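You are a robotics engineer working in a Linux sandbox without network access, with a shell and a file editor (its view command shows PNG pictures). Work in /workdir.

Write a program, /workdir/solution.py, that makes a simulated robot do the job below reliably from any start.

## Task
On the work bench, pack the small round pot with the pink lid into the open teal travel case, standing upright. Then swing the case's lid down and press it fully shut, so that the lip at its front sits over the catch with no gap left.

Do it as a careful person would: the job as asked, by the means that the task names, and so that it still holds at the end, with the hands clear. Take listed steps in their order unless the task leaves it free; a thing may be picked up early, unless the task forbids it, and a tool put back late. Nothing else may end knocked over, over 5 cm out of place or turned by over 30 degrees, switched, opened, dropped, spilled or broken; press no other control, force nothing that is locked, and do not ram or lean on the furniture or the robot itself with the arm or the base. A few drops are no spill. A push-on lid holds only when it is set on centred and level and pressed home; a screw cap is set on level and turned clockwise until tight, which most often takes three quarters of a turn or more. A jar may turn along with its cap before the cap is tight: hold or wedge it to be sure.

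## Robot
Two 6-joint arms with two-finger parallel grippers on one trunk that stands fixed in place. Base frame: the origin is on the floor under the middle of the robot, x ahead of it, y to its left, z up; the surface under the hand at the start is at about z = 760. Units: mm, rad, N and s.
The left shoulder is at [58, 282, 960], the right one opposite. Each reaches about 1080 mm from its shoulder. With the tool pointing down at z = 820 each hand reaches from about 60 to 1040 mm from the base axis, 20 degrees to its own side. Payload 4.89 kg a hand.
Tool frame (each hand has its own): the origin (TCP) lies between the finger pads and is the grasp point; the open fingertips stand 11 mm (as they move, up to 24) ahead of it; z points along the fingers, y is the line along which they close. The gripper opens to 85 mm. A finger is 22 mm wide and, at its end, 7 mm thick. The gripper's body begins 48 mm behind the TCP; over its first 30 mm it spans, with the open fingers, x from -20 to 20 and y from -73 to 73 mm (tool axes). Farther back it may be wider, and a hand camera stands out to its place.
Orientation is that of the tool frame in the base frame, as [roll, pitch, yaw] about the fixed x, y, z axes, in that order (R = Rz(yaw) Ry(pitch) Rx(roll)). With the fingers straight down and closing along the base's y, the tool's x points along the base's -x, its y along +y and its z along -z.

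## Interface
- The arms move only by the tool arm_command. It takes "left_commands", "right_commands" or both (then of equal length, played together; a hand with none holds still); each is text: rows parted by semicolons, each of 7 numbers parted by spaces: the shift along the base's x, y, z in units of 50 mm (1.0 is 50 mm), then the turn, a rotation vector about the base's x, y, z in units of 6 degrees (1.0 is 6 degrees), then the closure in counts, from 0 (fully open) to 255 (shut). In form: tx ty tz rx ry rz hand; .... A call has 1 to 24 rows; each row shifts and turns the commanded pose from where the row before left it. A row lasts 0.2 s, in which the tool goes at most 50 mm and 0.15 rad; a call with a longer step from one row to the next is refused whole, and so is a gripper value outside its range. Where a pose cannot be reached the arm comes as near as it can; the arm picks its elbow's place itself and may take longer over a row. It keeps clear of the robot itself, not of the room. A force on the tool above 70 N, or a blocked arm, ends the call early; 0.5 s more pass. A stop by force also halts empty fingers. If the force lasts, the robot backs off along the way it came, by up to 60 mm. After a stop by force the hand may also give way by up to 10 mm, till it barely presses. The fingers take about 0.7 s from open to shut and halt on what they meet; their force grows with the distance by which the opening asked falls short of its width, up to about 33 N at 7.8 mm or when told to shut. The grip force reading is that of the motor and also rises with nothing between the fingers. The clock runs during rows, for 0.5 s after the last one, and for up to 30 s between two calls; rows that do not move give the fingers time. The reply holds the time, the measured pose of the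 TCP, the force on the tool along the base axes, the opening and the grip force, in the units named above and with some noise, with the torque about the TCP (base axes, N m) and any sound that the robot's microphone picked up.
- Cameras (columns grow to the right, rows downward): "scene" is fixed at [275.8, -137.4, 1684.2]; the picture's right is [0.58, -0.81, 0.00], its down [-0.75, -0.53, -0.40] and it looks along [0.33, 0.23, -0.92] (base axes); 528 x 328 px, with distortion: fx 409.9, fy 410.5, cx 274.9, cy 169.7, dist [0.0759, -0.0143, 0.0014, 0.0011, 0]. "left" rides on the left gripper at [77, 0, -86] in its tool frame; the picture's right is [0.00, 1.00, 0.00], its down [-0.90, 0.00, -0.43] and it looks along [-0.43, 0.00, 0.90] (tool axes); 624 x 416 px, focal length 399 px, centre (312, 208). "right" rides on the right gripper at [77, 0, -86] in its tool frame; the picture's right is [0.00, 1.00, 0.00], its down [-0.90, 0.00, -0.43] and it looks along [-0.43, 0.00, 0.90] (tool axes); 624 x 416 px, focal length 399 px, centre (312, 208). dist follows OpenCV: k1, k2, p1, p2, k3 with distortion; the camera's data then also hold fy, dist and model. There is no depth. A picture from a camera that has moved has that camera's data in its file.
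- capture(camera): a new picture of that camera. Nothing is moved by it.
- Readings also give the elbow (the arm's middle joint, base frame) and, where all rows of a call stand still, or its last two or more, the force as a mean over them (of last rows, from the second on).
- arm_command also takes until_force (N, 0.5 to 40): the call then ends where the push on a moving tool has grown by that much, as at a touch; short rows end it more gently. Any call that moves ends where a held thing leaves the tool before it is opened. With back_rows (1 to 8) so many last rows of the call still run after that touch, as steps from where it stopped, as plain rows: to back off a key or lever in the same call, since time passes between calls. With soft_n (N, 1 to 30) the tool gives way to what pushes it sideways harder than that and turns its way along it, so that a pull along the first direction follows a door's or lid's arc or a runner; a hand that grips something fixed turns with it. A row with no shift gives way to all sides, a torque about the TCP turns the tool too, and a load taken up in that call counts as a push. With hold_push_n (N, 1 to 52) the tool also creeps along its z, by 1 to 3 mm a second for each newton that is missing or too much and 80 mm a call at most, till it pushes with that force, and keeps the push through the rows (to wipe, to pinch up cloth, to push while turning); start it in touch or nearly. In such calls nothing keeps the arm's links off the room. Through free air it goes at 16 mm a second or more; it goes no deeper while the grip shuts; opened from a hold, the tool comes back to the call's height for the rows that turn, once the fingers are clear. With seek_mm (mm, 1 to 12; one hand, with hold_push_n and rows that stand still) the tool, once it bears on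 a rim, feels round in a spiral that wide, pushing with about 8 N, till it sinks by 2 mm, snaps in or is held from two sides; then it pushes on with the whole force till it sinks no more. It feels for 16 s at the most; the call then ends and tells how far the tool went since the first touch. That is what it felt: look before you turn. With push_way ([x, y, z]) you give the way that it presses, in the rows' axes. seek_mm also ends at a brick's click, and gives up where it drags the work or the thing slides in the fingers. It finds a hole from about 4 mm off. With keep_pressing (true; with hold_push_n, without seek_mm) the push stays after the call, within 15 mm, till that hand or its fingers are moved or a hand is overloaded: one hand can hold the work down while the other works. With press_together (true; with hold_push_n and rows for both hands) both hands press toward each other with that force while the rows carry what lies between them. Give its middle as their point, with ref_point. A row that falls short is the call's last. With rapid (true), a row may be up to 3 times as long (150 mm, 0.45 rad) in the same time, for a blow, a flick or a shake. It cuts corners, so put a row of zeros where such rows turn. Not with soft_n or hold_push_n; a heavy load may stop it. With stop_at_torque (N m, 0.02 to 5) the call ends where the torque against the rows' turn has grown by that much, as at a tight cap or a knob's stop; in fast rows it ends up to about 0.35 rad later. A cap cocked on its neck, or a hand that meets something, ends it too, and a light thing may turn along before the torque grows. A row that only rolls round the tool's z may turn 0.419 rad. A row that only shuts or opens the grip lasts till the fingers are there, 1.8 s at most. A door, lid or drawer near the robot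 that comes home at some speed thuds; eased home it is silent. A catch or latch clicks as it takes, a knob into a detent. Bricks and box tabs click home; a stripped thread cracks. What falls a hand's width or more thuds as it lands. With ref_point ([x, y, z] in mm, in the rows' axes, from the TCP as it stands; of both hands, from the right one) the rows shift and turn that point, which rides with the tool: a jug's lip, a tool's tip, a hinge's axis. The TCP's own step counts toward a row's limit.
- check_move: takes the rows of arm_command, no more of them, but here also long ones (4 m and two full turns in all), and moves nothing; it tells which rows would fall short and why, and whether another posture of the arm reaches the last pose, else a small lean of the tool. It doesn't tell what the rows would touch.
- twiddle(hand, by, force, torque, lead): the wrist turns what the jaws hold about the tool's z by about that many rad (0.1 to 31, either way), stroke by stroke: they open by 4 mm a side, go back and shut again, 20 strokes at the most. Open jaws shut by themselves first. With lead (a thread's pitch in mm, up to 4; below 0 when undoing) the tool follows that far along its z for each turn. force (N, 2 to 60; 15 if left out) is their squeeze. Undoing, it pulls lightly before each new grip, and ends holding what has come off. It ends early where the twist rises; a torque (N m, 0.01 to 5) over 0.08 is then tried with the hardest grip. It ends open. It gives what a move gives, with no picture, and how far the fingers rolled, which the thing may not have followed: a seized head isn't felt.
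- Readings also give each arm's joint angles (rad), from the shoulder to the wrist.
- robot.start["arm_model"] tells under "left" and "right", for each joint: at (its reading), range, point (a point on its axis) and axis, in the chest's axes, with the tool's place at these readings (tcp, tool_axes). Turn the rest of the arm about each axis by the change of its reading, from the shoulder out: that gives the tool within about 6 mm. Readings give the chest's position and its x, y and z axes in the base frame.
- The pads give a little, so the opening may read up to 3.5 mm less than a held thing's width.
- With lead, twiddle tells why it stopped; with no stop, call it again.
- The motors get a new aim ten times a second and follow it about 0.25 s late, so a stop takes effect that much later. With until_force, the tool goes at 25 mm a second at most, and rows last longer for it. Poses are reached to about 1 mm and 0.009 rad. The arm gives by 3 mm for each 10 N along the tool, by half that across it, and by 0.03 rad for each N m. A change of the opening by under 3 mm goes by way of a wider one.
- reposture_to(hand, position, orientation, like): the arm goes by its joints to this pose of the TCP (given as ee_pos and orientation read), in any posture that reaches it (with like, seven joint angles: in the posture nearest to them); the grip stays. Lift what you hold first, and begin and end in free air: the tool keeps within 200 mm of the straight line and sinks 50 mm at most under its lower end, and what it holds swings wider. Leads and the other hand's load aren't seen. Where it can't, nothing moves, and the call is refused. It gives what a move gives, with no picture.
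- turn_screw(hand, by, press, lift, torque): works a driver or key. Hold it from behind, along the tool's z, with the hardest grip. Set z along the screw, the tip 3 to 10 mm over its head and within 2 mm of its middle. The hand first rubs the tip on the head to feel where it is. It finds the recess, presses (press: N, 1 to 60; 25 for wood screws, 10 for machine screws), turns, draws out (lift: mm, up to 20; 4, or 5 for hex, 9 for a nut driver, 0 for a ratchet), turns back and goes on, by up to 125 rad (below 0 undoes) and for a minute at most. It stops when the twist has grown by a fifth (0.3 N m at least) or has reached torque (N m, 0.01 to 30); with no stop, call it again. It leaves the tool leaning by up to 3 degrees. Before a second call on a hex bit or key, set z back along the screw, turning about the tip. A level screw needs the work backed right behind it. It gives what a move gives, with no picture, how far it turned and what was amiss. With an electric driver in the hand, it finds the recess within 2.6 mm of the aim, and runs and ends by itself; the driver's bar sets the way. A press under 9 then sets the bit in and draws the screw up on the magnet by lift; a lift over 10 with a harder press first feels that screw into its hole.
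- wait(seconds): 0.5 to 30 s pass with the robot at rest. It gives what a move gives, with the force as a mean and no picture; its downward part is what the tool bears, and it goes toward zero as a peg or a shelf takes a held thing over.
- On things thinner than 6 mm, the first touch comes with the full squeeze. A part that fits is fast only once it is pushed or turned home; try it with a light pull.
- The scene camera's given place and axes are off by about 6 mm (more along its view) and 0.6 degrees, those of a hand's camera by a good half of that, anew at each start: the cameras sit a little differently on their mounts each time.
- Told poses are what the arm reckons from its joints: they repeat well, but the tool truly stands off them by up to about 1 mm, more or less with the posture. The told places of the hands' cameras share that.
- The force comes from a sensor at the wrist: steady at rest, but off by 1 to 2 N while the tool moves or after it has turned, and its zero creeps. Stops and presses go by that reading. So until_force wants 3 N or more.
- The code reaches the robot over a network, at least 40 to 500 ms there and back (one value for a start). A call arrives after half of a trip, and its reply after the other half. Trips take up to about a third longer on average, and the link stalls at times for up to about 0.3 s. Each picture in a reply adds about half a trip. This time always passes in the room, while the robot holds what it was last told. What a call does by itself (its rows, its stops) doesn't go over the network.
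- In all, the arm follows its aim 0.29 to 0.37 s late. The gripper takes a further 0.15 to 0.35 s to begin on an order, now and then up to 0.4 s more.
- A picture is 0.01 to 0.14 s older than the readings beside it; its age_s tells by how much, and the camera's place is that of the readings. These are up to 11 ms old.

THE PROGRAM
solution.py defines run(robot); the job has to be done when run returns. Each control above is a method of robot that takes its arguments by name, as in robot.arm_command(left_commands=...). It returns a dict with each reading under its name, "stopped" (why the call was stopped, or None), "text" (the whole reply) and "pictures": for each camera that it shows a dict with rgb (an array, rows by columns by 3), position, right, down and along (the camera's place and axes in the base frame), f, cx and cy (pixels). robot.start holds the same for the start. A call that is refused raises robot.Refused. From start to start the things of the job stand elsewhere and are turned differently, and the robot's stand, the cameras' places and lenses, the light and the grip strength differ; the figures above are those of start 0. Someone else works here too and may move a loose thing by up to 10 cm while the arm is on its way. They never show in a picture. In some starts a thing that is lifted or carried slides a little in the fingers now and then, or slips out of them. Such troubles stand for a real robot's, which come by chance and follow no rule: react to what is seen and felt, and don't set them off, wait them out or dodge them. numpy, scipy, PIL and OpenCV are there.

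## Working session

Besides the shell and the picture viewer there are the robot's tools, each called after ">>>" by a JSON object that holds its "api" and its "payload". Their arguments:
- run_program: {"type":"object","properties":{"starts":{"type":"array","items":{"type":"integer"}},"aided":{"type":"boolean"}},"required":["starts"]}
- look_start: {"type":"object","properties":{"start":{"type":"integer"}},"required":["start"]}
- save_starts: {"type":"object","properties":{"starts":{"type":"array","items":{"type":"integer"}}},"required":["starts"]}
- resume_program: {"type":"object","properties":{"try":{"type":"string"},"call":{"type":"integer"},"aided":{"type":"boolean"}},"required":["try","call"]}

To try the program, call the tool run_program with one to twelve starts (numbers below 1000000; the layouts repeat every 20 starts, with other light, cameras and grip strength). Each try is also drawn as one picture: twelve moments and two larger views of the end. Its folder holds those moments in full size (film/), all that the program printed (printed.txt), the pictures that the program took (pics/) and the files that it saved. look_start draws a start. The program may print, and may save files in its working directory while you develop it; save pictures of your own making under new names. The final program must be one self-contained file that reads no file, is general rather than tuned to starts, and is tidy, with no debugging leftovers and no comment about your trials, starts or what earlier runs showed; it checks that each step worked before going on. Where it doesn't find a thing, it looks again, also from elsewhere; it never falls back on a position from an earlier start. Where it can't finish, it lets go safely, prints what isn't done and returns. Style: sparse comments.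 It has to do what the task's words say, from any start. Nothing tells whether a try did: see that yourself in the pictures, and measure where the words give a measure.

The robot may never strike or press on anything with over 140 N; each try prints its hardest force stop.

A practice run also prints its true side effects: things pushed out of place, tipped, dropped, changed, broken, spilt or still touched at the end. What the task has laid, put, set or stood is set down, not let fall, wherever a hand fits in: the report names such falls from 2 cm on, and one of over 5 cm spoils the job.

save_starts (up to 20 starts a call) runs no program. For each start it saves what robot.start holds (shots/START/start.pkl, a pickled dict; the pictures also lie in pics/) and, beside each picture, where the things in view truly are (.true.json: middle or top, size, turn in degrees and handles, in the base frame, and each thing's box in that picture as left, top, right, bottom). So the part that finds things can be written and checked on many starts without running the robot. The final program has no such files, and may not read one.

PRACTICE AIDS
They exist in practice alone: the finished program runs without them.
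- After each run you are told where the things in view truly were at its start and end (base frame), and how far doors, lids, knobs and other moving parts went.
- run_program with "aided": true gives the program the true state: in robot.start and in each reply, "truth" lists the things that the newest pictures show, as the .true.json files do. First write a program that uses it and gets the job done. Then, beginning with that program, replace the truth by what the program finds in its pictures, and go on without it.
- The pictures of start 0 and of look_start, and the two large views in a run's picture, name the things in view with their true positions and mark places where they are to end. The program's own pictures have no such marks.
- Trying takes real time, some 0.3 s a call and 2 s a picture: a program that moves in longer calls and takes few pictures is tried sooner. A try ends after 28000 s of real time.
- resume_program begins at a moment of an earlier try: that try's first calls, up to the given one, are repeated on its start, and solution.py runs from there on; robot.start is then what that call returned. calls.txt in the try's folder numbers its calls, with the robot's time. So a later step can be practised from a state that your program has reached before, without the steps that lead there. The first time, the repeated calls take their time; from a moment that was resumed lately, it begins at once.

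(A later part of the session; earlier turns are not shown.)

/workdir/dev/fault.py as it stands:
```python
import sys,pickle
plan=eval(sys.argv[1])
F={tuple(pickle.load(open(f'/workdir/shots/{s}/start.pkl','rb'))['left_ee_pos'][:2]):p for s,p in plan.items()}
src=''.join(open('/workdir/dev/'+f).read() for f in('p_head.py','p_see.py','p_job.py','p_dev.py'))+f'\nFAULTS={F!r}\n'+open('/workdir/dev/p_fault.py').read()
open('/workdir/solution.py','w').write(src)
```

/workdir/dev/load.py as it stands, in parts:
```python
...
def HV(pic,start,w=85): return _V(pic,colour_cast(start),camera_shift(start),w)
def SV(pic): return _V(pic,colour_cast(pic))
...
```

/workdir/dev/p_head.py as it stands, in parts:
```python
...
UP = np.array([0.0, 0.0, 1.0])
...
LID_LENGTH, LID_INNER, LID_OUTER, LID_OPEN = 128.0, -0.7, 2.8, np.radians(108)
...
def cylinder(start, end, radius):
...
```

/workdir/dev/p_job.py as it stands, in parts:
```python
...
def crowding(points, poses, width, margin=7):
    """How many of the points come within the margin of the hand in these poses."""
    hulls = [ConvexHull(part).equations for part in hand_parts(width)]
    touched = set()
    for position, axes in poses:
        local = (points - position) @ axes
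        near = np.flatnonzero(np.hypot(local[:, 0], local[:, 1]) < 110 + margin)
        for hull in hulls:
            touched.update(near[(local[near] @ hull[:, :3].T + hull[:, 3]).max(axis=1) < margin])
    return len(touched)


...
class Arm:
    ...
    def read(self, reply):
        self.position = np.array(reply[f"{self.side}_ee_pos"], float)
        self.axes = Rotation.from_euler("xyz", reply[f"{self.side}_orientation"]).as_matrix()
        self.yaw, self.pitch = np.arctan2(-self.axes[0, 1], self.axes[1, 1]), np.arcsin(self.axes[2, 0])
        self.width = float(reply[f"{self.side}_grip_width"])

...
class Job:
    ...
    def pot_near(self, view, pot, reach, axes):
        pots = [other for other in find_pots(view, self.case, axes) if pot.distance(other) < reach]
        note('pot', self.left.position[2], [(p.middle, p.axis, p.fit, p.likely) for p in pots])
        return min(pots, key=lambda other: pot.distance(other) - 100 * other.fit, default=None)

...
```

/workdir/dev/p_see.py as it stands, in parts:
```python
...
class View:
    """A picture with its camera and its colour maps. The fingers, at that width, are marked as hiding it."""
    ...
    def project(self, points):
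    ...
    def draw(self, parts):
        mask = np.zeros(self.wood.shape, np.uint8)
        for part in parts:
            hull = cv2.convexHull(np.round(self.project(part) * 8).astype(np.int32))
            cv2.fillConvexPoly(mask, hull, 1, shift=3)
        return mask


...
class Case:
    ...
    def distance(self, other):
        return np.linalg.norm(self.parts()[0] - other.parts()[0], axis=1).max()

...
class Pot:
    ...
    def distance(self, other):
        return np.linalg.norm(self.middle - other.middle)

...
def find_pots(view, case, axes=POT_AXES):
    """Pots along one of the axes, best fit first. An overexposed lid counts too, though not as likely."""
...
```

>>> {"api": "run_program", "payload": {"starts": [200,201,202,203,204,205,206,207,208,209]}}

```text
start 200: the program ran to its end; ended at 142 s after 74 calls; force stops 0; side effects: none; picture: runs/023_start200/film.png
truly, at the start (base frame, mm): pink-lidded travel pot middle [531.0, 150.0, 777.0], turned 180.0 degrees; case top [591.0, -20.0, 764.0], turned 180.0 degrees; travel case lid middle [591.0, -107.0, 872.0], turned to 108.0 degrees (shut 0.0, open 108.0); large white pump head middle [632.0, 210.0, 992.0], slid to -0.0 (shut 0.0, open 14.0); large white pump top middle [635.0, 205.0, 869.0], turned -146.0 degrees; travel case snap lip middle [591.0, -122.0, 935.0], slid to -0.0 (shut 0.0, open 2.0); large white-topped pump bottle middle [635.0, 205.0, 858.0], turned -146.0 degrees; white spray button middle [620.0, 350.0, 871.0], slid to -0.0 (shut 0.0, open 5.0); clear spray cover middle [620.0, 350.0, 867.0], turned 165.0 degrees; white spray top middle [620.0, 350.0, 813.0], turned 165.0 degrees; pink pot lid middle [531.0, 150.0, 791.0], turned 180.0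 degrees; small orange pump middle [625.0, 435.0, 871.0], slid to -0.0 (shut 0.0, open 6.0); small white-topped spray bottle middle [620.0, 350.0, 805.0], turned 165.0 degrees; orange pump top middle [620.0, 435.0, 812.0], turned 4.0 degrees; blue cleaning cloth middle [642.0, -262.0, 763.0], its own corners [[538.0, -164.0, 763.0], [542.0, -361.0, 763.0], [741.0, -357.0, 763.0], [736.0, -160.0, 764.0]], 100% lying open; small orange-topped lotion bottle middle [620.0, 435.0, 805.0], turned 4.0 degrees
truly, at the end (base frame, mm): pink-lidded travel pot middle [588.0, -22.0, 781.0], turned 105.0 degrees; case top [591.0, -20.0, 764.0], turned -180.0 degrees; travel case lid middle [591.0, -19.0, 810.0], turned to -0.0 degrees (shut 0.0, open 108.0); large white pump head middle [632.0, 210.0, 992.0], slid to -0.0 (shut 0.0, open 14.0); white spray button middle [620.0, 350.0, 871.0], slid to -0.0 (shut 0.0, open 5.0); clear spray cover middle [620.0, 350.0, 867.0], turned 165.0 degrees; small orange pump middle [625.0, 435.0, 871.0], slid to -0.0 (shut 0.0, open 6.0); large white pump top middle [635.0, 205.0, 869.0], turned -146.0 degrees; white spray top middle [620.0, 350.0, 813.0], turned 165.0 degrees; orange pump top middle [620.0, 435.0, 812.0], turned 4.0 degrees; pink spray button middle [620.0, 520.0, 871.0], slid to -0.0 (shut 0.0, open 5.0); clear spray cover middle [620.0, 520.0, 867.0], turned -170.0 degrees; pink spray top middle [620.0, 520.0, 813.0], turned -170.0 degrees; small white-topped spray bottle middle [620.0, 350.0, 805.0], turned 165.0 degrees; small orange-topped lotion bottle middle [620.0, 435.0, 805.0], turned 4.0 degrees; large white-topped pump bottle middle [635.0, 205.0, 858.0], turned -146.0 degrees
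truly, parts that move: travel case lid turns from 0 (shut) to 108 (open) degrees: 108 at the start, -0 to 108 on the way, -0 at the end; large white pump head slides from 0 (shut) to 14 (open) mm: -0 at the start, -0 to -0 on the way, -0 at the end; travel case snap lip slides from 0 (shut) to 2 (open) mm: -0 at the start, -0 to 0.2 on the way, 0 at the end; white spray button slides from 0 (shut) to 5 (open) mm: -0 at the start, -0 to -0 on the way, -0 at the end; small orange pump slides from 0 (shut) to 6 (open) mm: -0 at the start, -0 to -0 on the way, -0 at the end; pink spray button slides from 0 (shut) to 5 (open) mm: -0 at the start, -0 to -0 on the way, -0 at the end

start 201: the program ran to its end; ended at 128 s after 74 calls; force stops 0; side effects: none; picture: runs/023_start201/film.png
truly, at the start (base frame, mm): pink-lidded travel pot middle [480.0, 51.0, 777.0], turned 180.0 degrees; case top [540.0, -119.0, 764.0], turned -180.0 degrees; travel case lid middle [540.0, -206.0, 872.0], turned to 108.0 degrees (shut 0.0, open 108.0); large white pump head middle [631.0, 160.0, 992.0], slid to -0.0 (shut 0.0, open 14.0); large white pump top middle [635.0, 155.0, 869.0], turned -146.0 degrees; large white-topped pump bottle middle [635.0, 155.0, 858.0], turned -146.0 degrees; white spray button middle [620.0, 300.0, 871.0], slid to -0.0 (shut 0.0, open 5.0); clear spray cover middle [620.0, 300.0, 867.0], turned 165.0 degrees; white spray top middle [620.0, 300.0, 813.0], turned 165.0 degrees; small orange pump middle [625.0, 385.0, 871.0], slid to -0.0 (shut 0.0, open 6.0); travel case snap lip middle [540.0, -220.0, 935.0], slid to -0.0 (shut 0.0, open 2.0); pink pot lid middle [480.0, 51.0, 791.0], turned 180.0 degrees; small white-topped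 spray bottle middle [620.0, 300.0, 805.0], turned 165.0 degrees; orange pump top middle [620.0, 385.0, 812.0], turned 4.0 degrees; small orange-topped lotion bottle middle [620.0, 385.0, 805.0], turned 4.0 degrees; pink spray top middle [620.0, 470.0, 813.0], turned -170.0 degrees
truly, at the end (base frame, mm): case top [540.0, -119.0, 764.0], turned -180.0 degrees; travel case lid middle [540.0, -118.0, 810.0], turned to -0.0 degrees (shut 0.0, open 108.0); small orange pump middle [625.0, 385.0, 871.0], slid to -0.0 (shut 0.0, open 6.0); large white pump head middle [631.0, 160.0, 992.0], slid to -0.0 (shut 0.0, open 14.0); white spray button middle [620.0, 300.0, 871.0], slid to -0.0 (shut 0.0, open 5.0); clear spray cover middle [620.0, 300.0, 867.0], turned 165.0 degrees; pink spray button middle [620.0, 470.0, 871.0], slid to -0.0 (shut 0.0, open 5.0); clear spray cover middle [620.0, 470.0, 867.0], turned -170.0 degrees; orange pump top middle [620.0, 385.0, 812.0], turned 4.0 degrees; white spray top middle [620.0, 300.0, 813.0], turned 165.0 degrees; pink spray top middle [620.0, 470.0, 813.0], turned -170.0 degrees; large white pump top middle [635.0, 155.0, 869.0], turned -146.0 degrees; small orange-topped lotion bottle middle [620.0, 385.0, 805.0], turned 4.0 degrees; small white-topped spray bottle middle [620.0, 300.0, 805.0], turned 165.0 degrees; small pink-topped spray bottle middle [620.0, 470.0, 805.0], turned -170.0 degrees; large white-topped pump bottle middle [635.0, 155.0, 858.0], turned -146.0 degrees
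truly, parts that move: travel case lid turns from 0 (shut) to 108 (open) degrees: 108 at the start, -0 to 108 on the way, -0 at the end; large white pump head slides from 0 (shut) to 14 (open) mm: -0 at the start, -0 to -0 on the way, -0 at the end; white spray button slides from 0 (shut) to 5 (open) mm: -0 at the start, -0 to -0 on the way, -0 at the end; small orange pump slides from 0 (shut) to 6 (open) mm: -0 at the start, -0 to -0 on the way, -0 at the end; travel case snap lip slides from 0 (shut) to 2 (open) mm: -0 at the start, -0 to 0.4 on the way, 0 at the end; pink spray button slides from 0 (shut) to 5 (open) mm: -0 at the start, -0 to -0 on the way, -0 at the end

start 202: the program ran to its end; ended at 136 s after 74 calls; force stops 0; side effects: none; picture: runs/023_start202/film.png
truly, at the start (base frame, mm): case top [499.0, -50.0, 764.0], turned -170.0 degrees; travel case lid middle [514.0, -136.0, 872.0], turned to 108.0 degrees (shut 0.0, open 108.0); large white pump head middle [631.0, 210.0, 992.0], slid to -0.0 (shut 0.0, open 14.0); large white pump top middle [635.0, 205.0, 869.0], turned -146.0 degrees; white spray button middle [620.0, 350.0, 871.0], slid to -0.0 (shut 0.0, open 5.0); clear spray cover middle [620.0, 350.0, 867.0], turned 165.0 degrees; large white-topped pump bottle middle [635.0, 205.0, 858.0], turned -146.0 degrees; travel case snap lip middle [517.0, -150.0, 935.0], slid to -0.0 (shut 0.0, open 2.0); white spray top middle [620.0, 350.0, 813.0], turned 165.0 degrees; small orange pump middle [625.0, 435.0, 871.0], slid to -0.0 (shut 0.0, open 6.0); small white-topped spray bottle middle [620.0, 350.0, 805.0], turned 165.0 degrees; orange pump top middle [620.0, 435.0, 812.0], turned 4.0 degrees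; small orange-topped lotion bottle middle [620.0, 435.0, 805.0], turned 4.0 degrees; pink pot lid middle [450.0, 150.0, 791.0], turned 180.0 degrees; small funnel middle [760.0, 330.0, 783.0], turned -180.0 degrees; pink spray top middle [620.0, 520.0, 813.0], turned -170.0 degrees
truly, at the end (base frame, mm): pink-lidded travel pot middle [501.0, -56.0, 781.0], turned 100.0 degrees; case top [499.0, -50.0, 764.0], turned -170.0 degrees; travel case lid middle [499.0, -48.0, 810.0], turned to -0.0 degrees (shut 0.0, open 108.0); large white pump head middle [631.0, 210.0, 992.0], slid to -0.0 (shut 0.0, open 14.0); white spray button middle [620.0, 350.0, 871.0], slid to -0.0 (shut 0.0, open 5.0); clear spray cover middle [620.0, 350.0, 867.0], turned 165.0 degrees; small orange pump middle [625.0, 435.0, 871.0], slid to -0.0 (shut 0.0, open 6.0); large white pump top middle [635.0, 205.0, 869.0], turned -146.0 degrees; white spray top middle [620.0, 350.0, 813.0], turned 165.0 degrees; orange pump top middle [620.0, 435.0, 812.0], turned 4.0 degrees; pink spray button middle [620.0, 520.0, 871.0], slid to -0.0 (shut 0.0, open 5.0); clear spray cover middle [620.0, 520.0, 867.0], turned -170.0 degrees; pink spray top middle [620.0, 520.0, 813.0], turned -170.0 degrees; small white-topped spray bottle middle [620.0, 350.0, 805.0], turned 165.0 degrees; small orange-topped lotion bottle middle [620.0, 435.0, 805.0], turned 4.0 degrees; large white-topped pump bottle middle [635.0, 205.0, 858.0], turned -146.0 degrees
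truly, parts that move: travel case lid turns from 0 (shut) to 108 (open) degrees: 108 at the start, -0 to 108 on the way, -0 at the end; large white pump head slides from 0 (shut) to 14 (open) mm: -0 at the start, -0 to -0 on the way, -0 at the end; white spray button slides from 0 (shut) to 5 (open) mm: -0 at the start, -0 to -0 on the way, -0 at the end; travel case snap lip slides from 0 (shut) to 2 (open) mm: -0 at the start, -0 to 0.2 on the way, 0 at the end; small orange pump slides from 0 (shut) to 6 (open) mm: -0 at the start, -0 to -0 on the way, -0 at the end; pink spray button slides from 0 (shut) to 5 (open) mm: -0 at the start, -0 to -0 on the way, -0 at the end

start 203: the program ran to its end; ended at 127 s after 74 calls; force stops 0; side effects: none; picture: runs/023_start203/film.png
truly, at the start (base frame, mm): pink-lidded travel pot middle [480.0, 160.0, 777.0], turned 180.0 degrees; case top [540.0, -10.0, 764.0], turned 180.0 degrees; travel case lid middle [540.0, -97.0, 872.0], turned to 108.0 degrees (shut 0.0, open 108.0); travel case snap lip middle [540.0, -112.0, 935.0], slid to -0.0 (shut 0.0, open 2.0); large white pump head middle [632.0, 260.0, 992.0], slid to -0.0 (shut 0.0, open 14.0); large white pump top middle [635.0, 255.0, 869.0], turned -146.0 degrees; large white-topped pump bottle middle [635.0, 255.0, 858.0], turned -146.0 degrees; blue cleaning cloth middle [643.0, -212.0, 763.0], its own corners [[538.0, -114.0, 763.0], [542.0, -311.0, 763.0], [741.0, -307.0, 763.0], [736.0, -110.0, 764.0]], 100% lying open; travel case middle [540.0, -10.0, 784.0], turned 180.0 degrees; white spray button middle [620.0, 400.0, 871.0], slid to -0.0 (shut 0.0, open 5.0); clear spray cover middle [620.0, 400.0, 867.0], turned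 165.0 degrees; white spray top middle [620.0, 400.0, 813.0], turned 165.0 degrees; pink pot lid middle [480.0, 160.0, 791.0], turned 180.0 degrees; small orange pump middle [626.0, 485.0, 871.0], slid to -0.0 (shut 0.0, open 6.0); small white-topped spray bottle middle [620.0, 400.0, 805.0], turned 165.0 degrees; orange pump top middle [620.0, 485.0, 812.0], turned 4.0 degrees
truly, at the end (base frame, mm): case top [540.0, -10.0, 764.0], turned -180.0 degrees; travel case lid middle [540.0, -9.0, 810.0], turned to -0.0 degrees (shut 0.0, open 108.0); large white pump head middle [632.0, 260.0, 992.0], slid to -0.0 (shut 0.0, open 14.0); large white pump top middle [635.0, 255.0, 869.0], turned -146.0 degrees; white spray button middle [620.0, 400.0, 871.0], slid to -0.0 (shut 0.0, open 5.0); clear spray cover middle [620.0, 400.0, 867.0], turned 165.0 degrees; small orange pump middle [626.0, 485.0, 871.0], slid to -0.0 (shut 0.0, open 6.0); white spray top middle [620.0, 400.0, 813.0], turned 165.0 degrees; orange pump top middle [620.0, 485.0, 812.0], turned 4.0 degrees; large white-topped pump bottle middle [635.0, 255.0, 858.0], turned -146.0 degrees; pink spray button middle [620.0, 570.0, 871.0], slid to -0.0 (shut 0.0, open 5.0); small white-topped spray bottle middle [620.0, 400.0, 805.0], turned 165.0 degrees; pink spray top middle [620.0, 570.0, 813.0], turned -170.0 degrees; small orange-topped lotion bottle middle [620.0, 485.0, 805.0], turned 4.0 degrees; small pink-topped spray bottle middle [620.0, 570.0, 805.0], turned -170.0 degrees
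truly, parts that move: travel case lid turns from 0 (shut) to 108 (open) degrees: 108 at the start, -0 to 108 on the way, -0 at the end; travel case snap lip slides from 0 (shut) to 2 (open) mm: -0 at the start, -0 to 0.3 on the way, 0 at the end; large white pump head slides from 0 (shut) to 14 (open) mm: -0 at the start, -0 to -0 on the way, -0 at the end; white spray button slides from 0 (shut) to 5 (open) mm: -0 at the start, -0 to -0 on the way, -0 at the end; small orange pump slides from 0 (shut) to 6 (open) mm: -0 at the start, -0 to -0 on the way, -0 at the end; pink spray button slides from 0 (shut) to 5 (open) mm: -0 at the start, -0 to -0 on the way, -0 at the end

start 204: the program ran to its end; ended at 127 s after 74 calls; force stops 0; side effects: none; picture: runs/023_start204/film.png
truly, at the start (base frame, mm): pink-lidded travel pot middle [409.0, 100.0, 777.0], turned 180.0 degrees; case top [469.0, -70.0, 764.0], turned 180.0 degrees; travel case lid middle [469.0, -157.0, 872.0], turned to 108.0 degrees (shut 0.0, open 108.0); large white pump head middle [632.0, 160.0, 992.0], slid to -0.0 (shut 0.0, open 14.0); large white pump top middle [635.0, 155.0, 869.0], turned -146.0 degrees; white spray button middle [620.0, 300.0, 871.0], slid to -0.0 (shut 0.0, open 5.0); clear spray cover middle [620.0, 300.0, 867.0], turned 165.0 degrees; large white-topped pump bottle middle [635.0, 155.0, 858.0], turned -146.0 degrees; white spray top middle [620.0, 300.0, 813.0], turned 165.0 degrees; small orange pump middle [625.0, 385.0, 871.0], slid to -0.0 (shut 0.0, open 6.0); travel case snap lip middle [469.0, -172.0, 935.0], slid to -0.0 (shut 0.0, open 2.0); orange pump top middle [620.0, 385.0, 812.0], turned 4.0 degrees; small white-topped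 spray bottle middle [620.0, 300.0, 805.0], turned 165.0 degrees; pink pot lid middle [409.0, 100.0, 791.0], turned 180.0 degrees; pink spray button middle [620.0, 470.0, 871.0], slid to -0.0 (shut 0.0, open 5.0); clear spray cover middle [620.0, 470.0, 867.0], turned -170.0 degrees
truly, at the end (base frame, mm): case top [469.0, -70.0, 764.0], turned 180.0 degrees; travel case lid middle [469.0, -69.0, 810.0], turned to -0.0 degrees (shut 0.0, open 108.0); large white pump head middle [632.0, 160.0, 992.0], slid to -0.0 (shut 0.0, open 14.0); white spray button middle [620.0, 300.0, 871.0], slid to -0.0 (shut 0.0, open 5.0); clear spray cover middle [620.0, 300.0, 867.0], turned 165.0 degrees; orange pump top middle [620.0, 385.0, 812.0], turned 4.0 degrees; white spray top middle [620.0, 300.0, 813.0], turned 165.0 degrees; large white pump top middle [635.0, 155.0, 869.0], turned -146.0 degrees; small orange-topped lotion bottle middle [620.0, 385.0, 805.0], turned 4.0 degrees; small white-topped spray bottle middle [620.0, 300.0, 805.0], turned 165.0 degrees; small pink-topped spray bottle middle [620.0, 470.0, 805.0], turned -170.0 degrees; large white-topped pump bottle middle [635.0, 155.0, 858.0], turned -146.0 degrees; blue cleaning cloth middle [642.0, -312.0, 763.0], its own corners [[538.0, -214.0, 763.0], [542.0, -411.0, 763.0], [741.0, -407.0, 763.0], [736.0, -210.0, 764.0]], 100% lying open
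truly, parts that move: travel case lid turns from 0 (shut) to 108 (open) degrees: 108 at the start, -0 to 108 on the way, -0 at the end; large white pump head slides from 0 (shut) to 14 (open) mm: -0 at the start, -0 to -0 on the way, -0 at the end; white spray button slides from 0 (shut) to 5 (open) mm: -0 at the start, -0 to -0 on the way, -0 at the end; small orange pump slides from 0 (shut) to 6 (open) mm: -0 at the start, -0 to -0 on the way, -0 at the end; travel case snap lip slides from 0 (shut) to 2 (open) mm: -0 at the start, -0 to 0.4 on the way, 0 at the end; pink spray button slides from 0 (shut) to 5 (open) mm: -0 at the start, -0 to -0 on the way, -0 at the end

start 205: the program ran to its end; ended at 124 s after 74 calls; force stops 0; side effects: none; picture: runs/023_start205/film.png
truly, at the start (base frame, mm): pink-lidded travel pot middle [480.0, 183.0, 777.0], turned 180.0 degrees; case top [544.0, -38.0, 764.0], turned -170.0 degrees; travel case lid middle [560.0, -124.0, 872.0], turned to 108.0 degrees (shut 0.0, open 108.0); large white pump head middle [632.0, 210.0, 992.0], slid to -0.0 (shut 0.0, open 14.0); large white pump top middle [635.0, 205.0, 869.0], turned -146.0 degrees; white spray button middle [620.0, 350.0, 871.0], slid to -0.0 (shut 0.0, open 5.0); clear spray cover middle [620.0, 350.0, 867.0], turned 165.0 degrees; large white-topped pump bottle middle [635.0, 205.0, 858.0], turned -146.0 degrees; white spray top middle [620.0, 350.0, 813.0], turned 165.0 degrees; travel case snap lip middle [562.0, -138.0, 935.0], slid to -0.0 (shut 0.0, open 2.0); small orange pump middle [625.0, 435.0, 871.0], slid to -0.0 (shut 0.0, open 6.0); orange pump top middle [620.0, 435.0, 812.0], turned 4.0 degrees; small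 white-topped spray bottle middle [620.0, 350.0, 805.0], turned 165.0 degrees; pink pot lid middle [480.0, 183.0, 791.0], turned 180.0 degrees; pink spray button middle [620.0, 520.0, 871.0], slid to -0.0 (shut 0.0, open 5.0); clear spray cover middle [620.0, 520.0, 867.0], turned -170.0 degrees
truly, at the end (base frame, mm): pink-lidded travel pot middle [544.0, -37.0, 781.0], turned 101.0 degrees; case top [544.0, -38.0, 764.0], turned -170.0 degrees; travel case lid middle [544.0, -37.0, 810.0], turned to -0.0 degrees (shut 0.0, open 108.0); large white pump head middle [632.0, 210.0, 992.0], slid to -0.0 (shut 0.0, open 14.0); white spray button middle [620.0, 350.0, 871.0], slid to -0.0 (shut 0.0, open 5.0); clear spray cover middle [620.0, 350.0, 867.0], turned 165.0 degrees; small orange pump middle [625.0, 435.0, 871.0], slid to -0.0 (shut 0.0, open 6.0); large white pump top middle [635.0, 205.0, 869.0], turned -146.0 degrees; white spray top middle [620.0, 350.0, 813.0], turned 165.0 degrees; orange pump top middle [620.0, 435.0, 812.0], turned 4.0 degrees; pink spray button middle [620.0, 520.0, 871.0], slid to -0.0 (shut 0.0, open 5.0); clear spray cover middle [620.0, 520.0, 867.0], turned -170.0 degrees; pink spray top middle [620.0, 520.0, 813.0], turned -170.0 degrees; small white-topped spray bottle middle [620.0, 350.0, 805.0], turned 165.0 degrees; small orange-topped lotion bottle middle [620.0, 435.0, 805.0], turned 4.0 degrees; large white-topped pump bottle middle [635.0, 205.0, 858.0], turned -146.0 degrees
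truly, parts that move: travel case lid turns from 0 (shut) to 108 (open) degrees: 108 at the start, -0 to 108 on the way, -0 at the end; large white pump head slides from 0 (shut) to 14 (open) mm: -0 at the start, -0 to -0 on the way, -0 at the end; white spray button slides from 0 (shut) to 5 (open) mm: -0 at the start, -0 to -0 on the way, -0 at the end; travel case snap lip slides from 0 (shut) to 2 (open) mm: -0 at the start, -0 to 0.5 on the way, 0 at the end; small orange pump slides from 0 (shut) to 6 (open) mm: -0 at the start, -0 to -0 on the way, -0 at the end; pink spray button slides from 0 (shut) to 5 (open) mm: -0 at the start, -0 to -0 on the way, -0 at the end

start 206: the program ran to its end; ended at 130 s after 74 calls; force stops 0; side effects: none; picture: runs/023_start206/film.png
truly, at the start (base frame, mm): pink-lidded travel pot middle [295.0, 100.0, 777.0], turned 180.0 degrees; case top [342.0, -93.0, 764.0], turned 172.0 degrees; travel case lid middle [331.0, -179.0, 872.0], turned to 108.0 degrees (shut 0.0, open 108.0); large white pump head middle [631.0, 160.0, 992.0], slid to -0.0 (shut 0.0, open 14.0); large white pump top middle [635.0, 155.0, 869.0], turned -146.0 degrees; large white-topped pump bottle middle [635.0, 155.0, 858.0], turned -146.0 degrees; white spray button middle [620.0, 300.0, 871.0], slid to -0.0 (shut 0.0, open 5.0); clear spray cover middle [620.0, 300.0, 867.0], turned 165.0 degrees; travel case snap lip middle [329.0, -193.0, 935.0], slid to -0.0 (shut 0.0, open 2.0); white spray top middle [620.0, 300.0, 813.0], turned 165.0 degrees; small orange pump middle [625.0, 385.0, 871.0], slid to -0.0 (shut 0.0, open 6.0); small white-topped spray bottle middle [620.0, 300.0, 805.0], turned 165.0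 degrees; orange pump top middle [620.0, 385.0, 812.0], turned 4.0 degrees; green screw cap middle [890.0, 160.0, 930.0], turned -90.0 degrees; small orange-topped lotion bottle middle [620.0, 385.0, 805.0], turned 4.0 degrees; pink spray button middle [620.0, 470.0, 871.0], slid to -0.0 (shut 0.0, open 5.0)
truly, at the end (base frame, mm): case top [342.0, -93.0, 764.0], turned 173.0 degrees; travel case lid middle [342.0, -91.0, 810.0], turned to -0.0 degrees (shut 0.0, open 108.0); small orange pump middle [625.0, 385.0, 871.0], slid to -0.0 (shut 0.0, open 6.0); large white pump head middle [631.0, 160.0, 992.0], slid to -0.0 (shut 0.0, open 14.0); pink spray button middle [620.0, 470.0, 871.0], slid to -0.0 (shut 0.0, open 5.0); orange pump top middle [620.0, 385.0, 812.0], turned 4.0 degrees; white spray top middle [620.0, 300.0, 813.0], turned 165.0 degrees; pink spray top middle [620.0, 470.0, 813.0], turned -170.0 degrees; large white pump top middle [635.0, 155.0, 869.0], turned -146.0 degrees; white pot lid middle [565.0, 470.0, 791.0], turned 180.0 degrees; small orange-topped lotion bottle middle [620.0, 385.0, 805.0], turned 4.0 degrees; small white-topped spray bottle middle [620.0, 300.0, 805.0], turned 165.0 degrees; white-lidded travel pot middle [565.0, 470.0, 777.0], turned 180.0 degrees; small pink-topped spray bottle middle [620.0, 470.0, 805.0], turned -170.0 degrees; large white-topped pump bottle middle [635.0, 155.0, 858.0], turned -146.0 degrees; blue cleaning cloth middle [643.0, -312.0, 763.0], its own corners [[538.0, -214.0, 763.0], [542.0, -411.0, 763.0], [741.0, -407.0, 763.0], [736.0, -210.0, 764.0]], 100% lying open
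truly, parts that move: travel case lid turns from 0 (shut) to 108 (open) degrees: 108 at the start, -0 to 108 on the way, -0 at the end; large white pump head slides from 0 (shut) to 14 (open) mm: -0 at the start, -0 to -0 on the way, -0 at the end; white spray button slides from 0 (shut) to 5 (open) mm: -0 at the start, -0 to -0 on the way, -0 at the end; travel case snap lip slides from 0 (shut) to 2 (open) mm: -0 at the start, -0 to 0.4 on the way, 0 at the end; small orange pump slides from 0 (shut) to 6 (open) mm: -0 at the start, -0 to -0 on the way, -0 at the end; pink spray button slides from 0 (shut) to 5 (open) mm: -0 at the start, -0 to -0 on the way, -0 at the end

start 207: the program ran to its end; ended at 157 s after 74 calls; force stops 0; side effects: none; picture: runs/023_start207/film.png
truly, at the start (base frame, mm): case top [540.0, 20.0, 764.0], turned 180.0 degrees; travel case lid middle [540.0, -67.0, 872.0], turned to 108.0 degrees (shut 0.0, open 108.0); travel case snap lip middle [540.0, -82.0, 935.0], slid to -0.0 (shut 0.0, open 2.0); small orange pump middle [625.0, 435.0, 871.0], slid to -0.0 (shut 0.0, open 6.0); large white pump head middle [632.0, 210.0, 992.0], slid to -0.0 (shut 0.0, open 14.0); white spray button middle [620.0, 350.0, 871.0], slid to -0.0 (shut 0.0, open 5.0); pink spray button middle [620.0, 520.0, 871.0], slid to -0.0 (shut 0.0, open 5.0); clear spray cover middle [620.0, 350.0, 867.0], turned 165.0 degrees; clear spray cover middle [620.0, 520.0, 867.0], turned -170.0 degrees; orange pump top middle [620.0, 435.0, 812.0], turned 4.0 degrees; white spray top middle [620.0, 350.0, 813.0], turned 165.0 degrees; pink spray top middle [620.0, 520.0, 813.0], turned -170.0 degrees; large white pump top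 middle [635.0, 205.0, 869.0], turned -146.0 degrees; small orange-topped lotion bottle middle [620.0, 435.0, 805.0], turned 4.0 degrees; small white-topped spray bottle middle [620.0, 350.0, 805.0], turned 165.0 degrees; small pink-topped spray bottle middle [620.0, 520.0, 805.0], turned -170.0 degrees
truly, at the end (base frame, mm): case top [540.0, 20.0, 764.0], turned -180.0 degrees; travel case lid middle [540.0, 21.0, 810.0], turned to -0.0 degrees (shut 0.0, open 108.0); large white pump head middle [632.0, 210.0, 992.0], slid to -0.0 (shut 0.0, open 14.0); white spray button middle [620.0, 350.0, 871.0], slid to -0.0 (shut 0.0, open 5.0); small orange pump middle [625.0, 435.0, 871.0], slid to -0.0 (shut 0.0, open 6.0); large white pump top middle [635.0, 205.0, 869.0], turned -146.0 degrees; white spray top middle [620.0, 350.0, 813.0], turned 165.0 degrees; orange pump top middle [620.0, 435.0, 812.0], turned 4.0 degrees; pink spray button middle [620.0, 520.0, 871.0], slid to -0.0 (shut 0.0, open 5.0); clear spray cover middle [620.0, 520.0, 867.0], turned -170.0 degrees; pink spray top middle [620.0, 520.0, 813.0], turned -170.0 degrees; small white-topped spray bottle middle [620.0, 350.0, 805.0], turned 165.0 degrees; small orange-topped lotion bottle middle [620.0, 435.0, 805.0], turned 4.0 degrees; large white-topped pump bottle middle [635.0, 205.0, 858.0], turned -146.0 degrees; small pink-topped spray bottle middle [620.0, 520.0, 805.0], turned -170.0 degrees
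truly, parts that move: travel case lid turns from 0 (shut) to 108 (open) degrees: 108 at the start, -0 to 108 on the way, -0 at the end; travel case snap lip slides from 0 (shut) to 2 (open) mm: -0 at the start, -0 to 0.3 on the way, 0 at the end; small orange pump slides from 0 (shut) to 6 (open) mm: -0 at the start, -0 to -0 on the way, -0 at the end; large white pump head slides from 0 (shut) to 14 (open) mm: -0 at the start, -0 to -0 on the way, -0 at the end; white spray button slides from 0 (shut) to 5 (open) mm: -0 at the start, -0 to -0 on the way, -0 at the end; pink spray button slides from 0 (shut) to 5 (open) mm: -0 at the start, -0 to -0 on the way, -0 at the end

start 208: the program ran to its end; ended at 124 s after 74 calls; force stops 0; side effects: none; picture: runs/023_start208/film.png
truly, at the start (base frame, mm): pink-lidded travel pot middle [435.0, 150.0, 777.0], turned 180.0 degrees; case top [495.0, -20.0, 764.0], turned 180.0 degrees; travel case lid middle [495.0, -107.0, 872.0], turned to 108.0 degrees (shut 0.0, open 108.0); large white pump head middle [632.0, 210.0, 992.0], slid to -0.0 (shut 0.0, open 14.0); large white pump top middle [635.0, 205.0, 869.0], turned -146.0 degrees; travel case snap lip middle [495.0, -122.0, 935.0], slid to -0.0 (shut 0.0, open 2.0); large white-topped pump bottle middle [635.0, 205.0, 858.0], turned -146.0 degrees; white spray button middle [620.0, 350.0, 871.0], slid to -0.0 (shut 0.0, open 5.0); clear spray cover middle [620.0, 350.0, 867.0], turned 165.0 degrees; white spray top middle [620.0, 350.0, 813.0], turned 165.0 degrees; pink pot lid middle [435.0, 150.0, 791.0], turned 180.0 degrees; small orange pump middle [625.0, 435.0, 871.0], slid to -0.0 (shut 0.0, open 6.0); small white-topped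 spray bottle middle [620.0, 350.0, 805.0], turned 165.0 degrees; blue cleaning cloth middle [642.0, -262.0, 763.0], its own corners [[538.0, -164.0, 763.0], [542.0, -361.0, 763.0], [741.0, -357.0, 763.0], [736.0, -160.0, 764.0]], 100% lying open; orange pump top middle [620.0, 435.0, 812.0], turned 4.0 degrees; small orange-topped lotion bottle middle [620.0, 435.0, 805.0], turned 4.0 degrees
truly, at the end (base frame, mm): case top [495.0, -20.0, 764.0], turned -180.0 degrees; travel case lid middle [495.0, -19.0, 810.0], turned to -0.0 degrees (shut 0.0, open 108.0); large white pump top middle [635.0, 205.0, 869.0], turned -146.0 degrees; white spray top middle [620.0, 350.0, 813.0], turned 165.0 degrees; small white-topped spray bottle middle [620.0, 350.0, 805.0], turned 165.0 degrees; small orange-topped lotion bottle middle [620.0, 435.0, 805.0], turned 4.0 degrees; large white-topped pump bottle middle [635.0, 205.0, 858.0], turned -146.0 degrees
truly, parts that move: travel case lid turns from 0 (shut) to 108 (open) degrees: 108 at the start, -0 to 108 on the way, -0 at the end; large white pump head slides from 0 (shut) to 14 (open) mm: -0 at the start, -0 to -0 on the way, -0 at the end; travel case snap lip slides from 0 (shut) to 2 (open) mm: -0 at the start, -0 to 0.4 on the way, 0 at the end; white spray button slides from 0 (shut) to 5 (open) mm: -0 at the start, -0 to -0 on the way, -0 at the end; small orange pump slides from 0 (shut) to 6 (open) mm: -0 at the start, -0 to -0 on the way, -0 at the end

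start 209: the program ran to its end; ended at 131 s after 74 calls; force stops 0; side effects: none; picture: runs/023_start209/film.png
truly, at the start (base frame, mm): pink-lidded travel pot middle [400.0, 150.0, 777.0], turned 180.0 degrees; case top [460.0, -20.0, 764.0], turned -180.0 degrees; travel case lid middle [460.0, -107.0, 872.0], turned to 108.0 degrees (shut 0.0, open 108.0); large white pump head middle [581.0, 210.0, 992.0], slid to -0.0 (shut 0.0, open 14.0); travel case snap lip middle [460.0, -121.0, 935.0], slid to -0.0 (shut 0.0, open 2.0); large white pump top middle [585.0, 205.0, 869.0], turned -146.0 degrees; large white-topped pump bottle middle [585.0, 205.0, 858.0], turned -146.0 degrees; white spray button middle [570.0, 350.0, 871.0], slid to -0.0 (shut 0.0, open 5.0); clear spray cover middle [570.0, 350.0, 867.0], turned 165.0 degrees; white spray top middle [570.0, 350.0, 813.0], turned 165.0 degrees; small orange pump middle [575.0, 435.0, 871.0], slid to -0.0 (shut 0.0, open 6.0); pink pot lid middle [400.0, 150.0, 791.0], turned 180.0 degrees; small white-topped spray bottle middle [570.0, 350.0, 805.0], turned 165.0 degrees; blue cleaning cloth middle [593.0, -262.0, 763.0], its own corners [[488.0, -164.0, 763.0], [492.0, -361.0, 763.0], [691.0, -357.0, 763.0], [686.0, -160.0, 764.0]], 100% lying open; orange pump top middle [570.0, 435.0, 812.0], turned 4.0 degrees; green screw cap middle [840.0, 210.0, 930.0], turned -90.0 degrees
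truly, at the end (base frame, mm): case top [460.0, -20.0, 764.0], turned -180.0 degrees; travel case lid middle [460.0, -18.0, 810.0], turned to -0.0 degrees (shut 0.0, open 108.0); large white pump head middle [581.0, 210.0, 992.0], slid to -0.0 (shut 0.0, open 14.0); white spray button middle [570.0, 350.0, 871.0], slid to -0.0 (shut 0.0, open 5.0); clear spray cover middle [570.0, 350.0, 867.0], turned 165.0 degrees; small orange pump middle [575.0, 435.0, 871.0], slid to -0.0 (shut 0.0, open 6.0); large white pump top middle [585.0, 205.0, 869.0], turned -146.0 degrees; white spray top middle [570.0, 350.0, 813.0], turned 165.0 degrees; orange pump top middle [570.0, 435.0, 812.0], turned 4.0 degrees; pink spray top middle [570.0, 520.0, 813.0], turned -170.0 degrees; small white-topped spray bottle middle [570.0, 350.0, 805.0], turned 165.0 degrees; small orange-topped lotion bottle middle [570.0, 435.0, 805.0], turned 4.0 degrees; large white-topped pump bottle middle [585.0, 205.0, 858.0], turned -146.0 degrees; small pink-topped spray bottle middle [570.0, 520.0, 805.0], turned -170.0 degrees; blue cleaning cloth middle [593.0, -262.0, 763.0], its own corners [[488.0, -164.0, 763.0], [492.0, -361.0, 763.0], [691.0, -357.0, 763.0], [686.0, -160.0, 764.0]], 100% lying open; white pot lid middle [670.0, 520.0, 791.0], turned 180.0 degrees
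truly, parts that move: travel case lid turns from 0 (shut) to 108 (open) degrees: 108 at the start, -0 to 108 on the way, -0 at the end; large white pump head slides from 0 (shut) to 14 (open) mm: -0 at the start, -0 to -0 on the way, -0 at the end; travel case snap lip slides from 0 (shut) to 2 (open) mm: -0 at the start, -0 to 0.3 on the way, 0 at the end; white spray button slides from 0 (shut) to 5 (open) mm: -0 at the start, -0 to -0 on the way, -0 at the end; small orange pump slides from 0 (shut) to 6 (open) mm: -0 at the start, -0 to -0 on the way, -0 at the end
```

```bash
cd /workdir/dev && cat > marg.py <<'E'
import sys,glob,re
for d in sorted(glob.glob(f'/workdir/runs/{sys.argv[1]}_start*')):
    L=open(d+'/log.txt').read().split('\n')
    fits=[re.findall(r'\], ([0-9.]+), (?:True|False)\)',l) for l in L if '# pot' in l]
    st=[l.split(', ')[-1].strip(')') if 'None' not in l else 'X' for l in L if 'stayed?' in l]
    g=[]
    for l in L:
        if '# grasp' in l:
            a,b=l.split('grasp ')[1].rsplit(' ',1); g.append((int(b),eval(a)[int(b)]))
    F=max(max(abs(float(x)) for x in m.split(',')) for l in L for m in re.findall(r'F\[([^]]*)\]',l))
    print(d[-3:],'fits',' '.join('/'.join(f) or '-' for f in fits),'| stayed',' '.join(st),'| g',g,'| Fmax',F,[l.split('# ')[1] for l in L if '# touch' in l or '# down' in l or '# swing' in l])
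E
python3 marg.py 023
```

```text
200 fits 1.27 1.48/0.75 1.27 1.32 1.22 1.12 1.19 1.43 | stayed 1.25 1.78 1.55 1.52 0.45 0.76 | g [(10, 0), (7, 0)] | Fmax 4.6 ['down (808.10, 792.00, 791.90)', 'swing -45 (0, 0, 0, 0)', 'touch (836.30, 836.20, 836.20)']
201 fits 1.33 1.54/0.59 1.33 1.37 1.25 1.10 1.25 1.47 | stayed 1.67 1.04 0.78 0.19 1.24 0.67 | g [(11, 0), (7, 0)] | Fmax 4.0 ['down (808.80, 792.40, 792.40)', 'swing -45 (0, 0, 0, 0)', 'touch (835.80, 836.00, 835.90)']
202 fits 1.23 1.45 1.23 1.28 1.18 1.07 1.23 1.42 | stayed 0.84 1.87 1.45 1.16 0.94 2.25 | g [(11, 0), (8, 0)] | Fmax 3.3 ['down (807.80, 792.20, 792.20)', 'swing -45 (0, 0, 0, 0)', 'touch (835.90, 835.90, 835.80)']
203 fits 1.31 1.53 1.31 1.34 1.23 1.10 1.19 1.46 | stayed 1.58 1.62 1.67 1.34 0.59 1.27 | g [(11, 0), (8, 0)] | Fmax 4.3 ['down (807.70, 792.10, 792.10)', 'swing -45 (0, 0, 0, 0)', 'touch (836.50, 836.50, 836.30)']
204 fits 1.31 1.52 1.31 1.34 1.21 1.08 1.24 1.45 | stayed 1.58 1.98 2.05 0.99 1.10 1.38 | g [(11, 0), (8, 0)] | Fmax 2.5 ['down (807.80, 792.00, 792.00)', 'swing -45 (0, 0, 0, 0)', 'touch (836.40, 836.50, 836.40)']
205 fits 1.26 1.51 1.26 1.32 1.23 1.15 1.21 1.43 | stayed 0.81 0.72 0.71 0.61 0.73 0.61 | g [(11, 0), (8, 0)] | Fmax 5.8 ['down (808.40, 792.30, 792.30)', 'swing -45 (0, 0, 0, 0)', 'touch (836.00, 836.00, 836.20)']
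206 fits 1.19 1.50 1.19 1.27 1.15 0.98 1.18 1.41 | stayed 1.03 1.39 0.26 1.50 0.66 0.90 | g [(11, 0), (7, 0)] | Fmax 3.4 ['down (808.60, 791.70, 791.70)', 'swing -45 (0, 0, 0, 0)', 'touch (836.20, 836.40, 836.50)']
207 fits 1.29 1.48 1.29 1.36 1.25 1.12 1.28 1.44 | stayed 1.15 2.46 2.68 1.51 1.30 1.29 | g [(11, 0), (8, 0)] | Fmax 6.5 ['down (808.30, 792.20, 792.10)', 'swing -45 (0, 0, 0, 0)', 'touch (835.90, 836.20, 836.00)']
208 fits 1.29 1.51 1.29 1.30 1.22 1.17 1.22 1.43 | stayed 1.54 2.07 2.80 2.32 1.69 1.21 | g [(11, 0), (8, 0)] | Fmax 5.1 ['down (808.10, 792.60, 792.60)', 'swing -45 (0, 0, 0, 0)', 'touch (835.60, 835.70, 835.70)']
209 fits 1.28 1.50 1.28 1.32 1.20 1.08 1.25 1.47 | stayed 2.06 2.19 2.77 1.64 2.43 1.28 | g [(11, 0), (7, 0)] | Fmax 3.2 ['down (808.10, 791.80, 791.80)', 'swing -45 (0, 0, 0, 0)', 'touch (836.20, 836.10, 836.30)']
```

View /workdir/runs/023_start207/film.png

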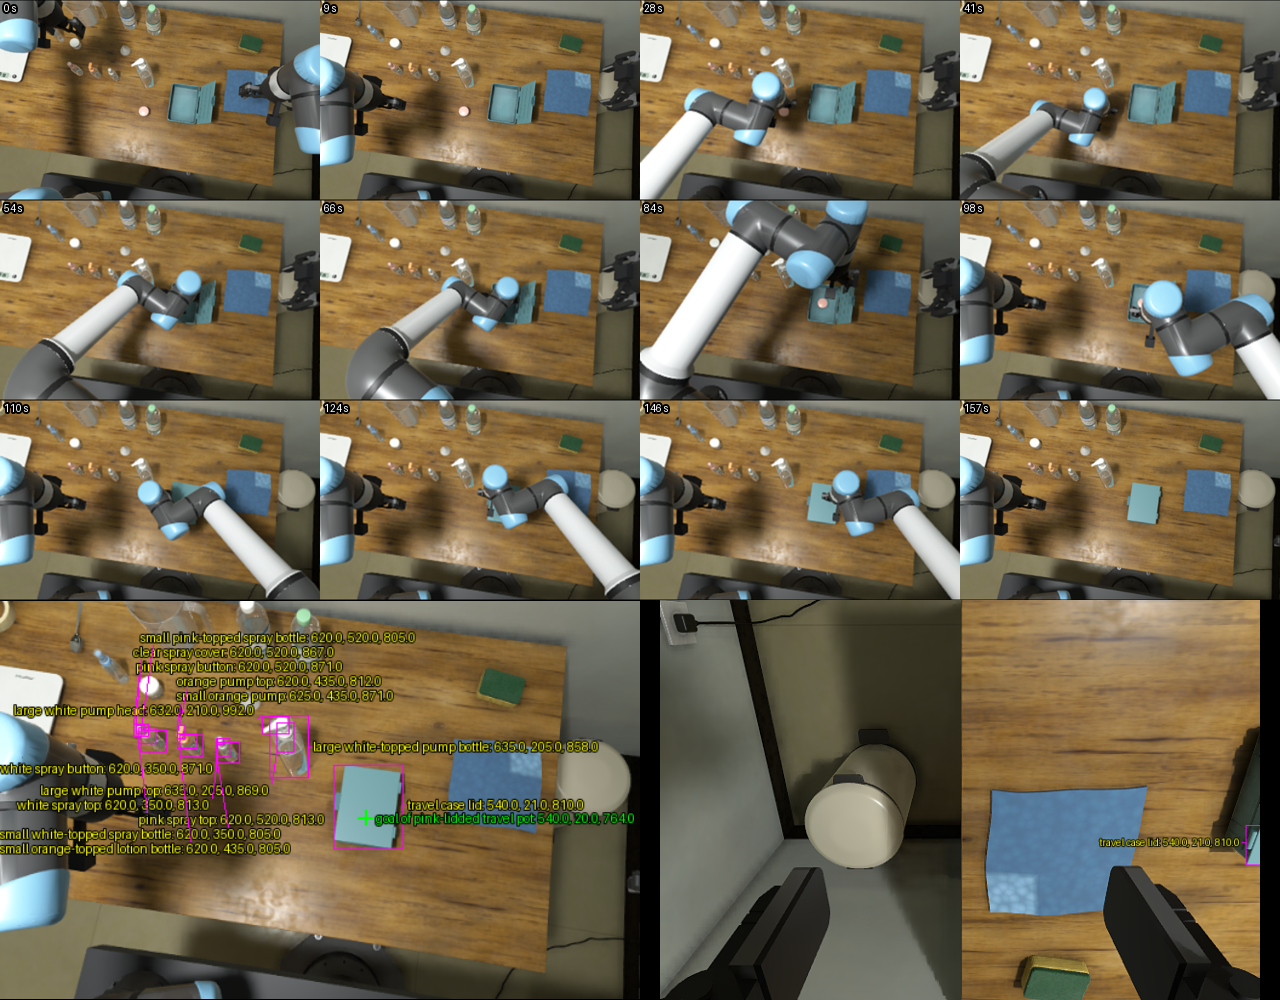

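```bash
cd /workdir/dev && cat load.py; cat > t_white.py <<'E'
from load import *
import pickle,glob,json,sys
from multiprocessing import Pool
def one(s):
    st=pickle.load(open(f'/workdir/shots/{s}/start.pkl','rb')); out=[]
    T={}
    for f in glob.glob(f'/workdir/shots/{s}/pics/*.true.json'):
        d=json.load(open(f)); d=d if isinstance(d,list) else d.get('things',d)
        for t in d: T[t['name']]=t
    c=T['case'].get('top'); case=Case(c[0],c[1],np.radians(T['case']['yaw']+180),LID_OPEN)
    for cam in('scene','left','right'):
        p=st['pictures'][cam]; v=SV(p) if cam=='scene' else HV(p,p,85.3)
        for i,pot in enumerate(find_pots(v,case)):
            best=min(((np.linalg.norm(v.project(np.array(t.get('centre',t.get('top')),float))-v.project(pot.middle)),n) for n,t in T.items() if t.get('centre',t.get('top'))))
            out.append((s,cam,i,best[1],round(float(pot.fit),2),bool(pot.likely),bool(pot.upright)))
    return out
if __name__=='__main__':
    S=sorted(int(x.split('/')[-1]) for x in glob.glob('/workdir/shots/*'))
    R=sum(Pool(4).map(one,S),[])
    import collections
    g=collections.defaultdict(list)
    for s,cam,i,n,f,l,u in R: g[(cam,n,l,u)].append(f)
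    for k in sorted(g): print(k,len(g[k]),min(g[k]),max(g[k]))
    print(len(S),[ (s,[r[3:] for r in R if r[0]==s and r[1]=='scene']) for s in S if not any(r[0]==s and r[1]=='scene' and r[5] and 'pink' in r[3] and 'pot' in r[3] for r in R)])
E
time python3 t_white.py
```

```text
note2=lambda *a:None
exec(open('/workdir/dev/p_head.py').read()+open('/workdir/dev/p_see.py').read())
from data import *
_V=View
def HV(pic,start,w=85): return _V(pic,colour_cast(start),camera_shift(start),w)
def SV(pic): return _V(pic,colour_cast(pic))
np.set_printoptions(precision=1,suppress=True,linewidth=200)
from PIL import Image
def startpic(run,h):
    p=json.load(open(f'/workdir/runs/{run}/pics/000_{h}.json')); p['rgb']=np.array(Image.open(f'/workdir/runs/{run}/pics/000_{h}.png'))[...,:3]; return p
('left', 'clear spray cover', False, True) 1 0.81 0.81
('left', 'clear spray cover', True, False) 18 0.4 1.09
('left', 'green screw cap', False, False) 2 0.69 0.79
('left', 'large white pump head', False, False) 19 0.58 0.98
('left', 'large white pump head', False, True) 4 0.95 1.21
('left', 'large white pump head', True, False) 2 0.52 0.79
('left', 'large white pump top', False, False) 2 0.7 0.79
('left', 'large white pump top', True, False) 3 0.63 0.91
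('left', 'large white-topped pump bottle', True, False) 9 0.4 0.75
('left', 'pink pot lid', True, True) 5 1.42 1.58
('left', 'pink spray button', False, True) 4 0.77 0.99
('left', 'pink spray button', True, False) 5 0.41 0.53
('left', 'pink spray top', False, False) 1 0.64 0.64
('left', 'pink-lidded travel pot', True, False) 2 0.42 0.49
('left', 'pink-lidded travel pot', True, True) 27 1.24 1.53
('left', 'small orange pump', False, False) 15 0.43 1.08
('left', 'small orange pump', False, True) 19 0.43 0.94
('left', 'small orange pump', True, False) 12 0.41 1.25
('left', 'small white-topped spray bottle', True, False) 2 0.44 0.61
('left', 'white screw cap', False, False) 3 0.7 0.92
('left', 'white screw cap', False, True) 2 0.89 0.94
('left', 'white spray button', False, False) 1 0.74 0.74
('right', 'pink-lidded travel pot', True, True) 3 0.78 1.18
('scene', 'blue cleaning cloth', False, False) 1 0.99 0.99
('scene', 'case', True, True) 7 1.29 1.59
('scene', 'clear spray cover', False, False) 2 0.43 0.78
('scene', 'green screw cap', False, False) 4 0.59 0.73
('scene', 'large white pump head', False, False) 6 0.59 0.83
('scene', 'large white-topped pump bottle', True, True) 1 1.38 1.38
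('scene', 'orange pump top', False, False) 2 0.68 0.84
('scene', 'pink pot lid', False, False) 2 0.76 0.78
('scene', 'pink pot lid', True, True) 22 1.14 1.5
('scene', 'pink spray button', False, False) 4 0.42 0.61
('scene', 'pink spray button', True, False) 2 0.44 1.12
('scene', 'pink-lidded travel pot', False, False) 4 0.67 0.75
('scene', 'pink-lidded travel pot', True, True) 30 0.81 1.46
('scene', 'small orange pump', False, False) 11 0.4 0.67
('scene', 'small orange pump', False, True) 1 1.31 1.31
('scene', 'small orange pump', True, False) 2 0.49 0.56
('scene', 'small orange-topped lotion bottle', False, False) 4 0.57 0.79
('scene', 'white screw cap', False, False) 2 0.63 0.65
60 [(6, [('case', 1.43, True, True), ('small orange-topped lotion bottle', 0.6, False, False)]), (9, [('case', 1.59, True, True)]), (14, [('case', 1.5, True, True)]), (59, [('case', 1.29, True, True), ('clear spray cover', 0.43, False, False)]), (65, [('large white-topped pump bottle', 1.38, True, True), ('pink spray button', 0.42, False, False)]), (68, [('case', 1.31, True, True), ('small orange pump', 0.56, False, False)]), (69, [('case', 1.52, True, True)]), (71, [('case', 1.33, True, True)])]
real	0m54.642s
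user	1m34.220s
sys	0m5.323s
```

```bash
cd /workdir/dev && python3 - <<'E'
s=open('p_job.py').read()
def rep(a,b):
    global s
    assert s.count(a)==1,a
    s=s.replace(a,b)
rep('''        pots = [other for other in find_pots(view, self.case, axes) if pot.distance(other) < reach]
''','''        """The best match for the pot. An overexposed one counts only if it stands where and as the pot stood."""
        pots = [other for other in find_pots(view, self.case, axes) if pot.distance(other) < reach
                and (other.likely or (pot.distance(other) < 40 and other.axis @ pot.axis > 0.8))]
''')
open('p_job.py','w').write(s)
s=open('p_fault.py').read()
rep('''        return l
    def arm_command''','''        if 'hide' in s.plan and s.caps <= s.plan['hide'][1]:
            p = l['pictures'][kw['camera']]; c = np.array([*s.plan['hide'][0], 778.0])
            m = View(p, (0, 0)).draw([cylinder(c - 35 * UP, c + 35 * UP, 50)])
            p['rgb'] = cv2.inpaint(np.ascontiguousarray(p['rgb'], np.uint8), m, 3, cv2.INPAINT_TELEA)
        return l
    def arm_command''')
open('p_fault.py','w').write(s)
E
python3 fault.py "{46:{'hide':((295,100),999)}, 49:{'hide':((400,150),999)}, 44:{'hide':((409,100),999)}, 56:{'hide':((463,100),999)}, 52:{'hide':((430,186),999)}, 50:{'hide':((390,200),4)}}"
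```

```text
(no output)
```

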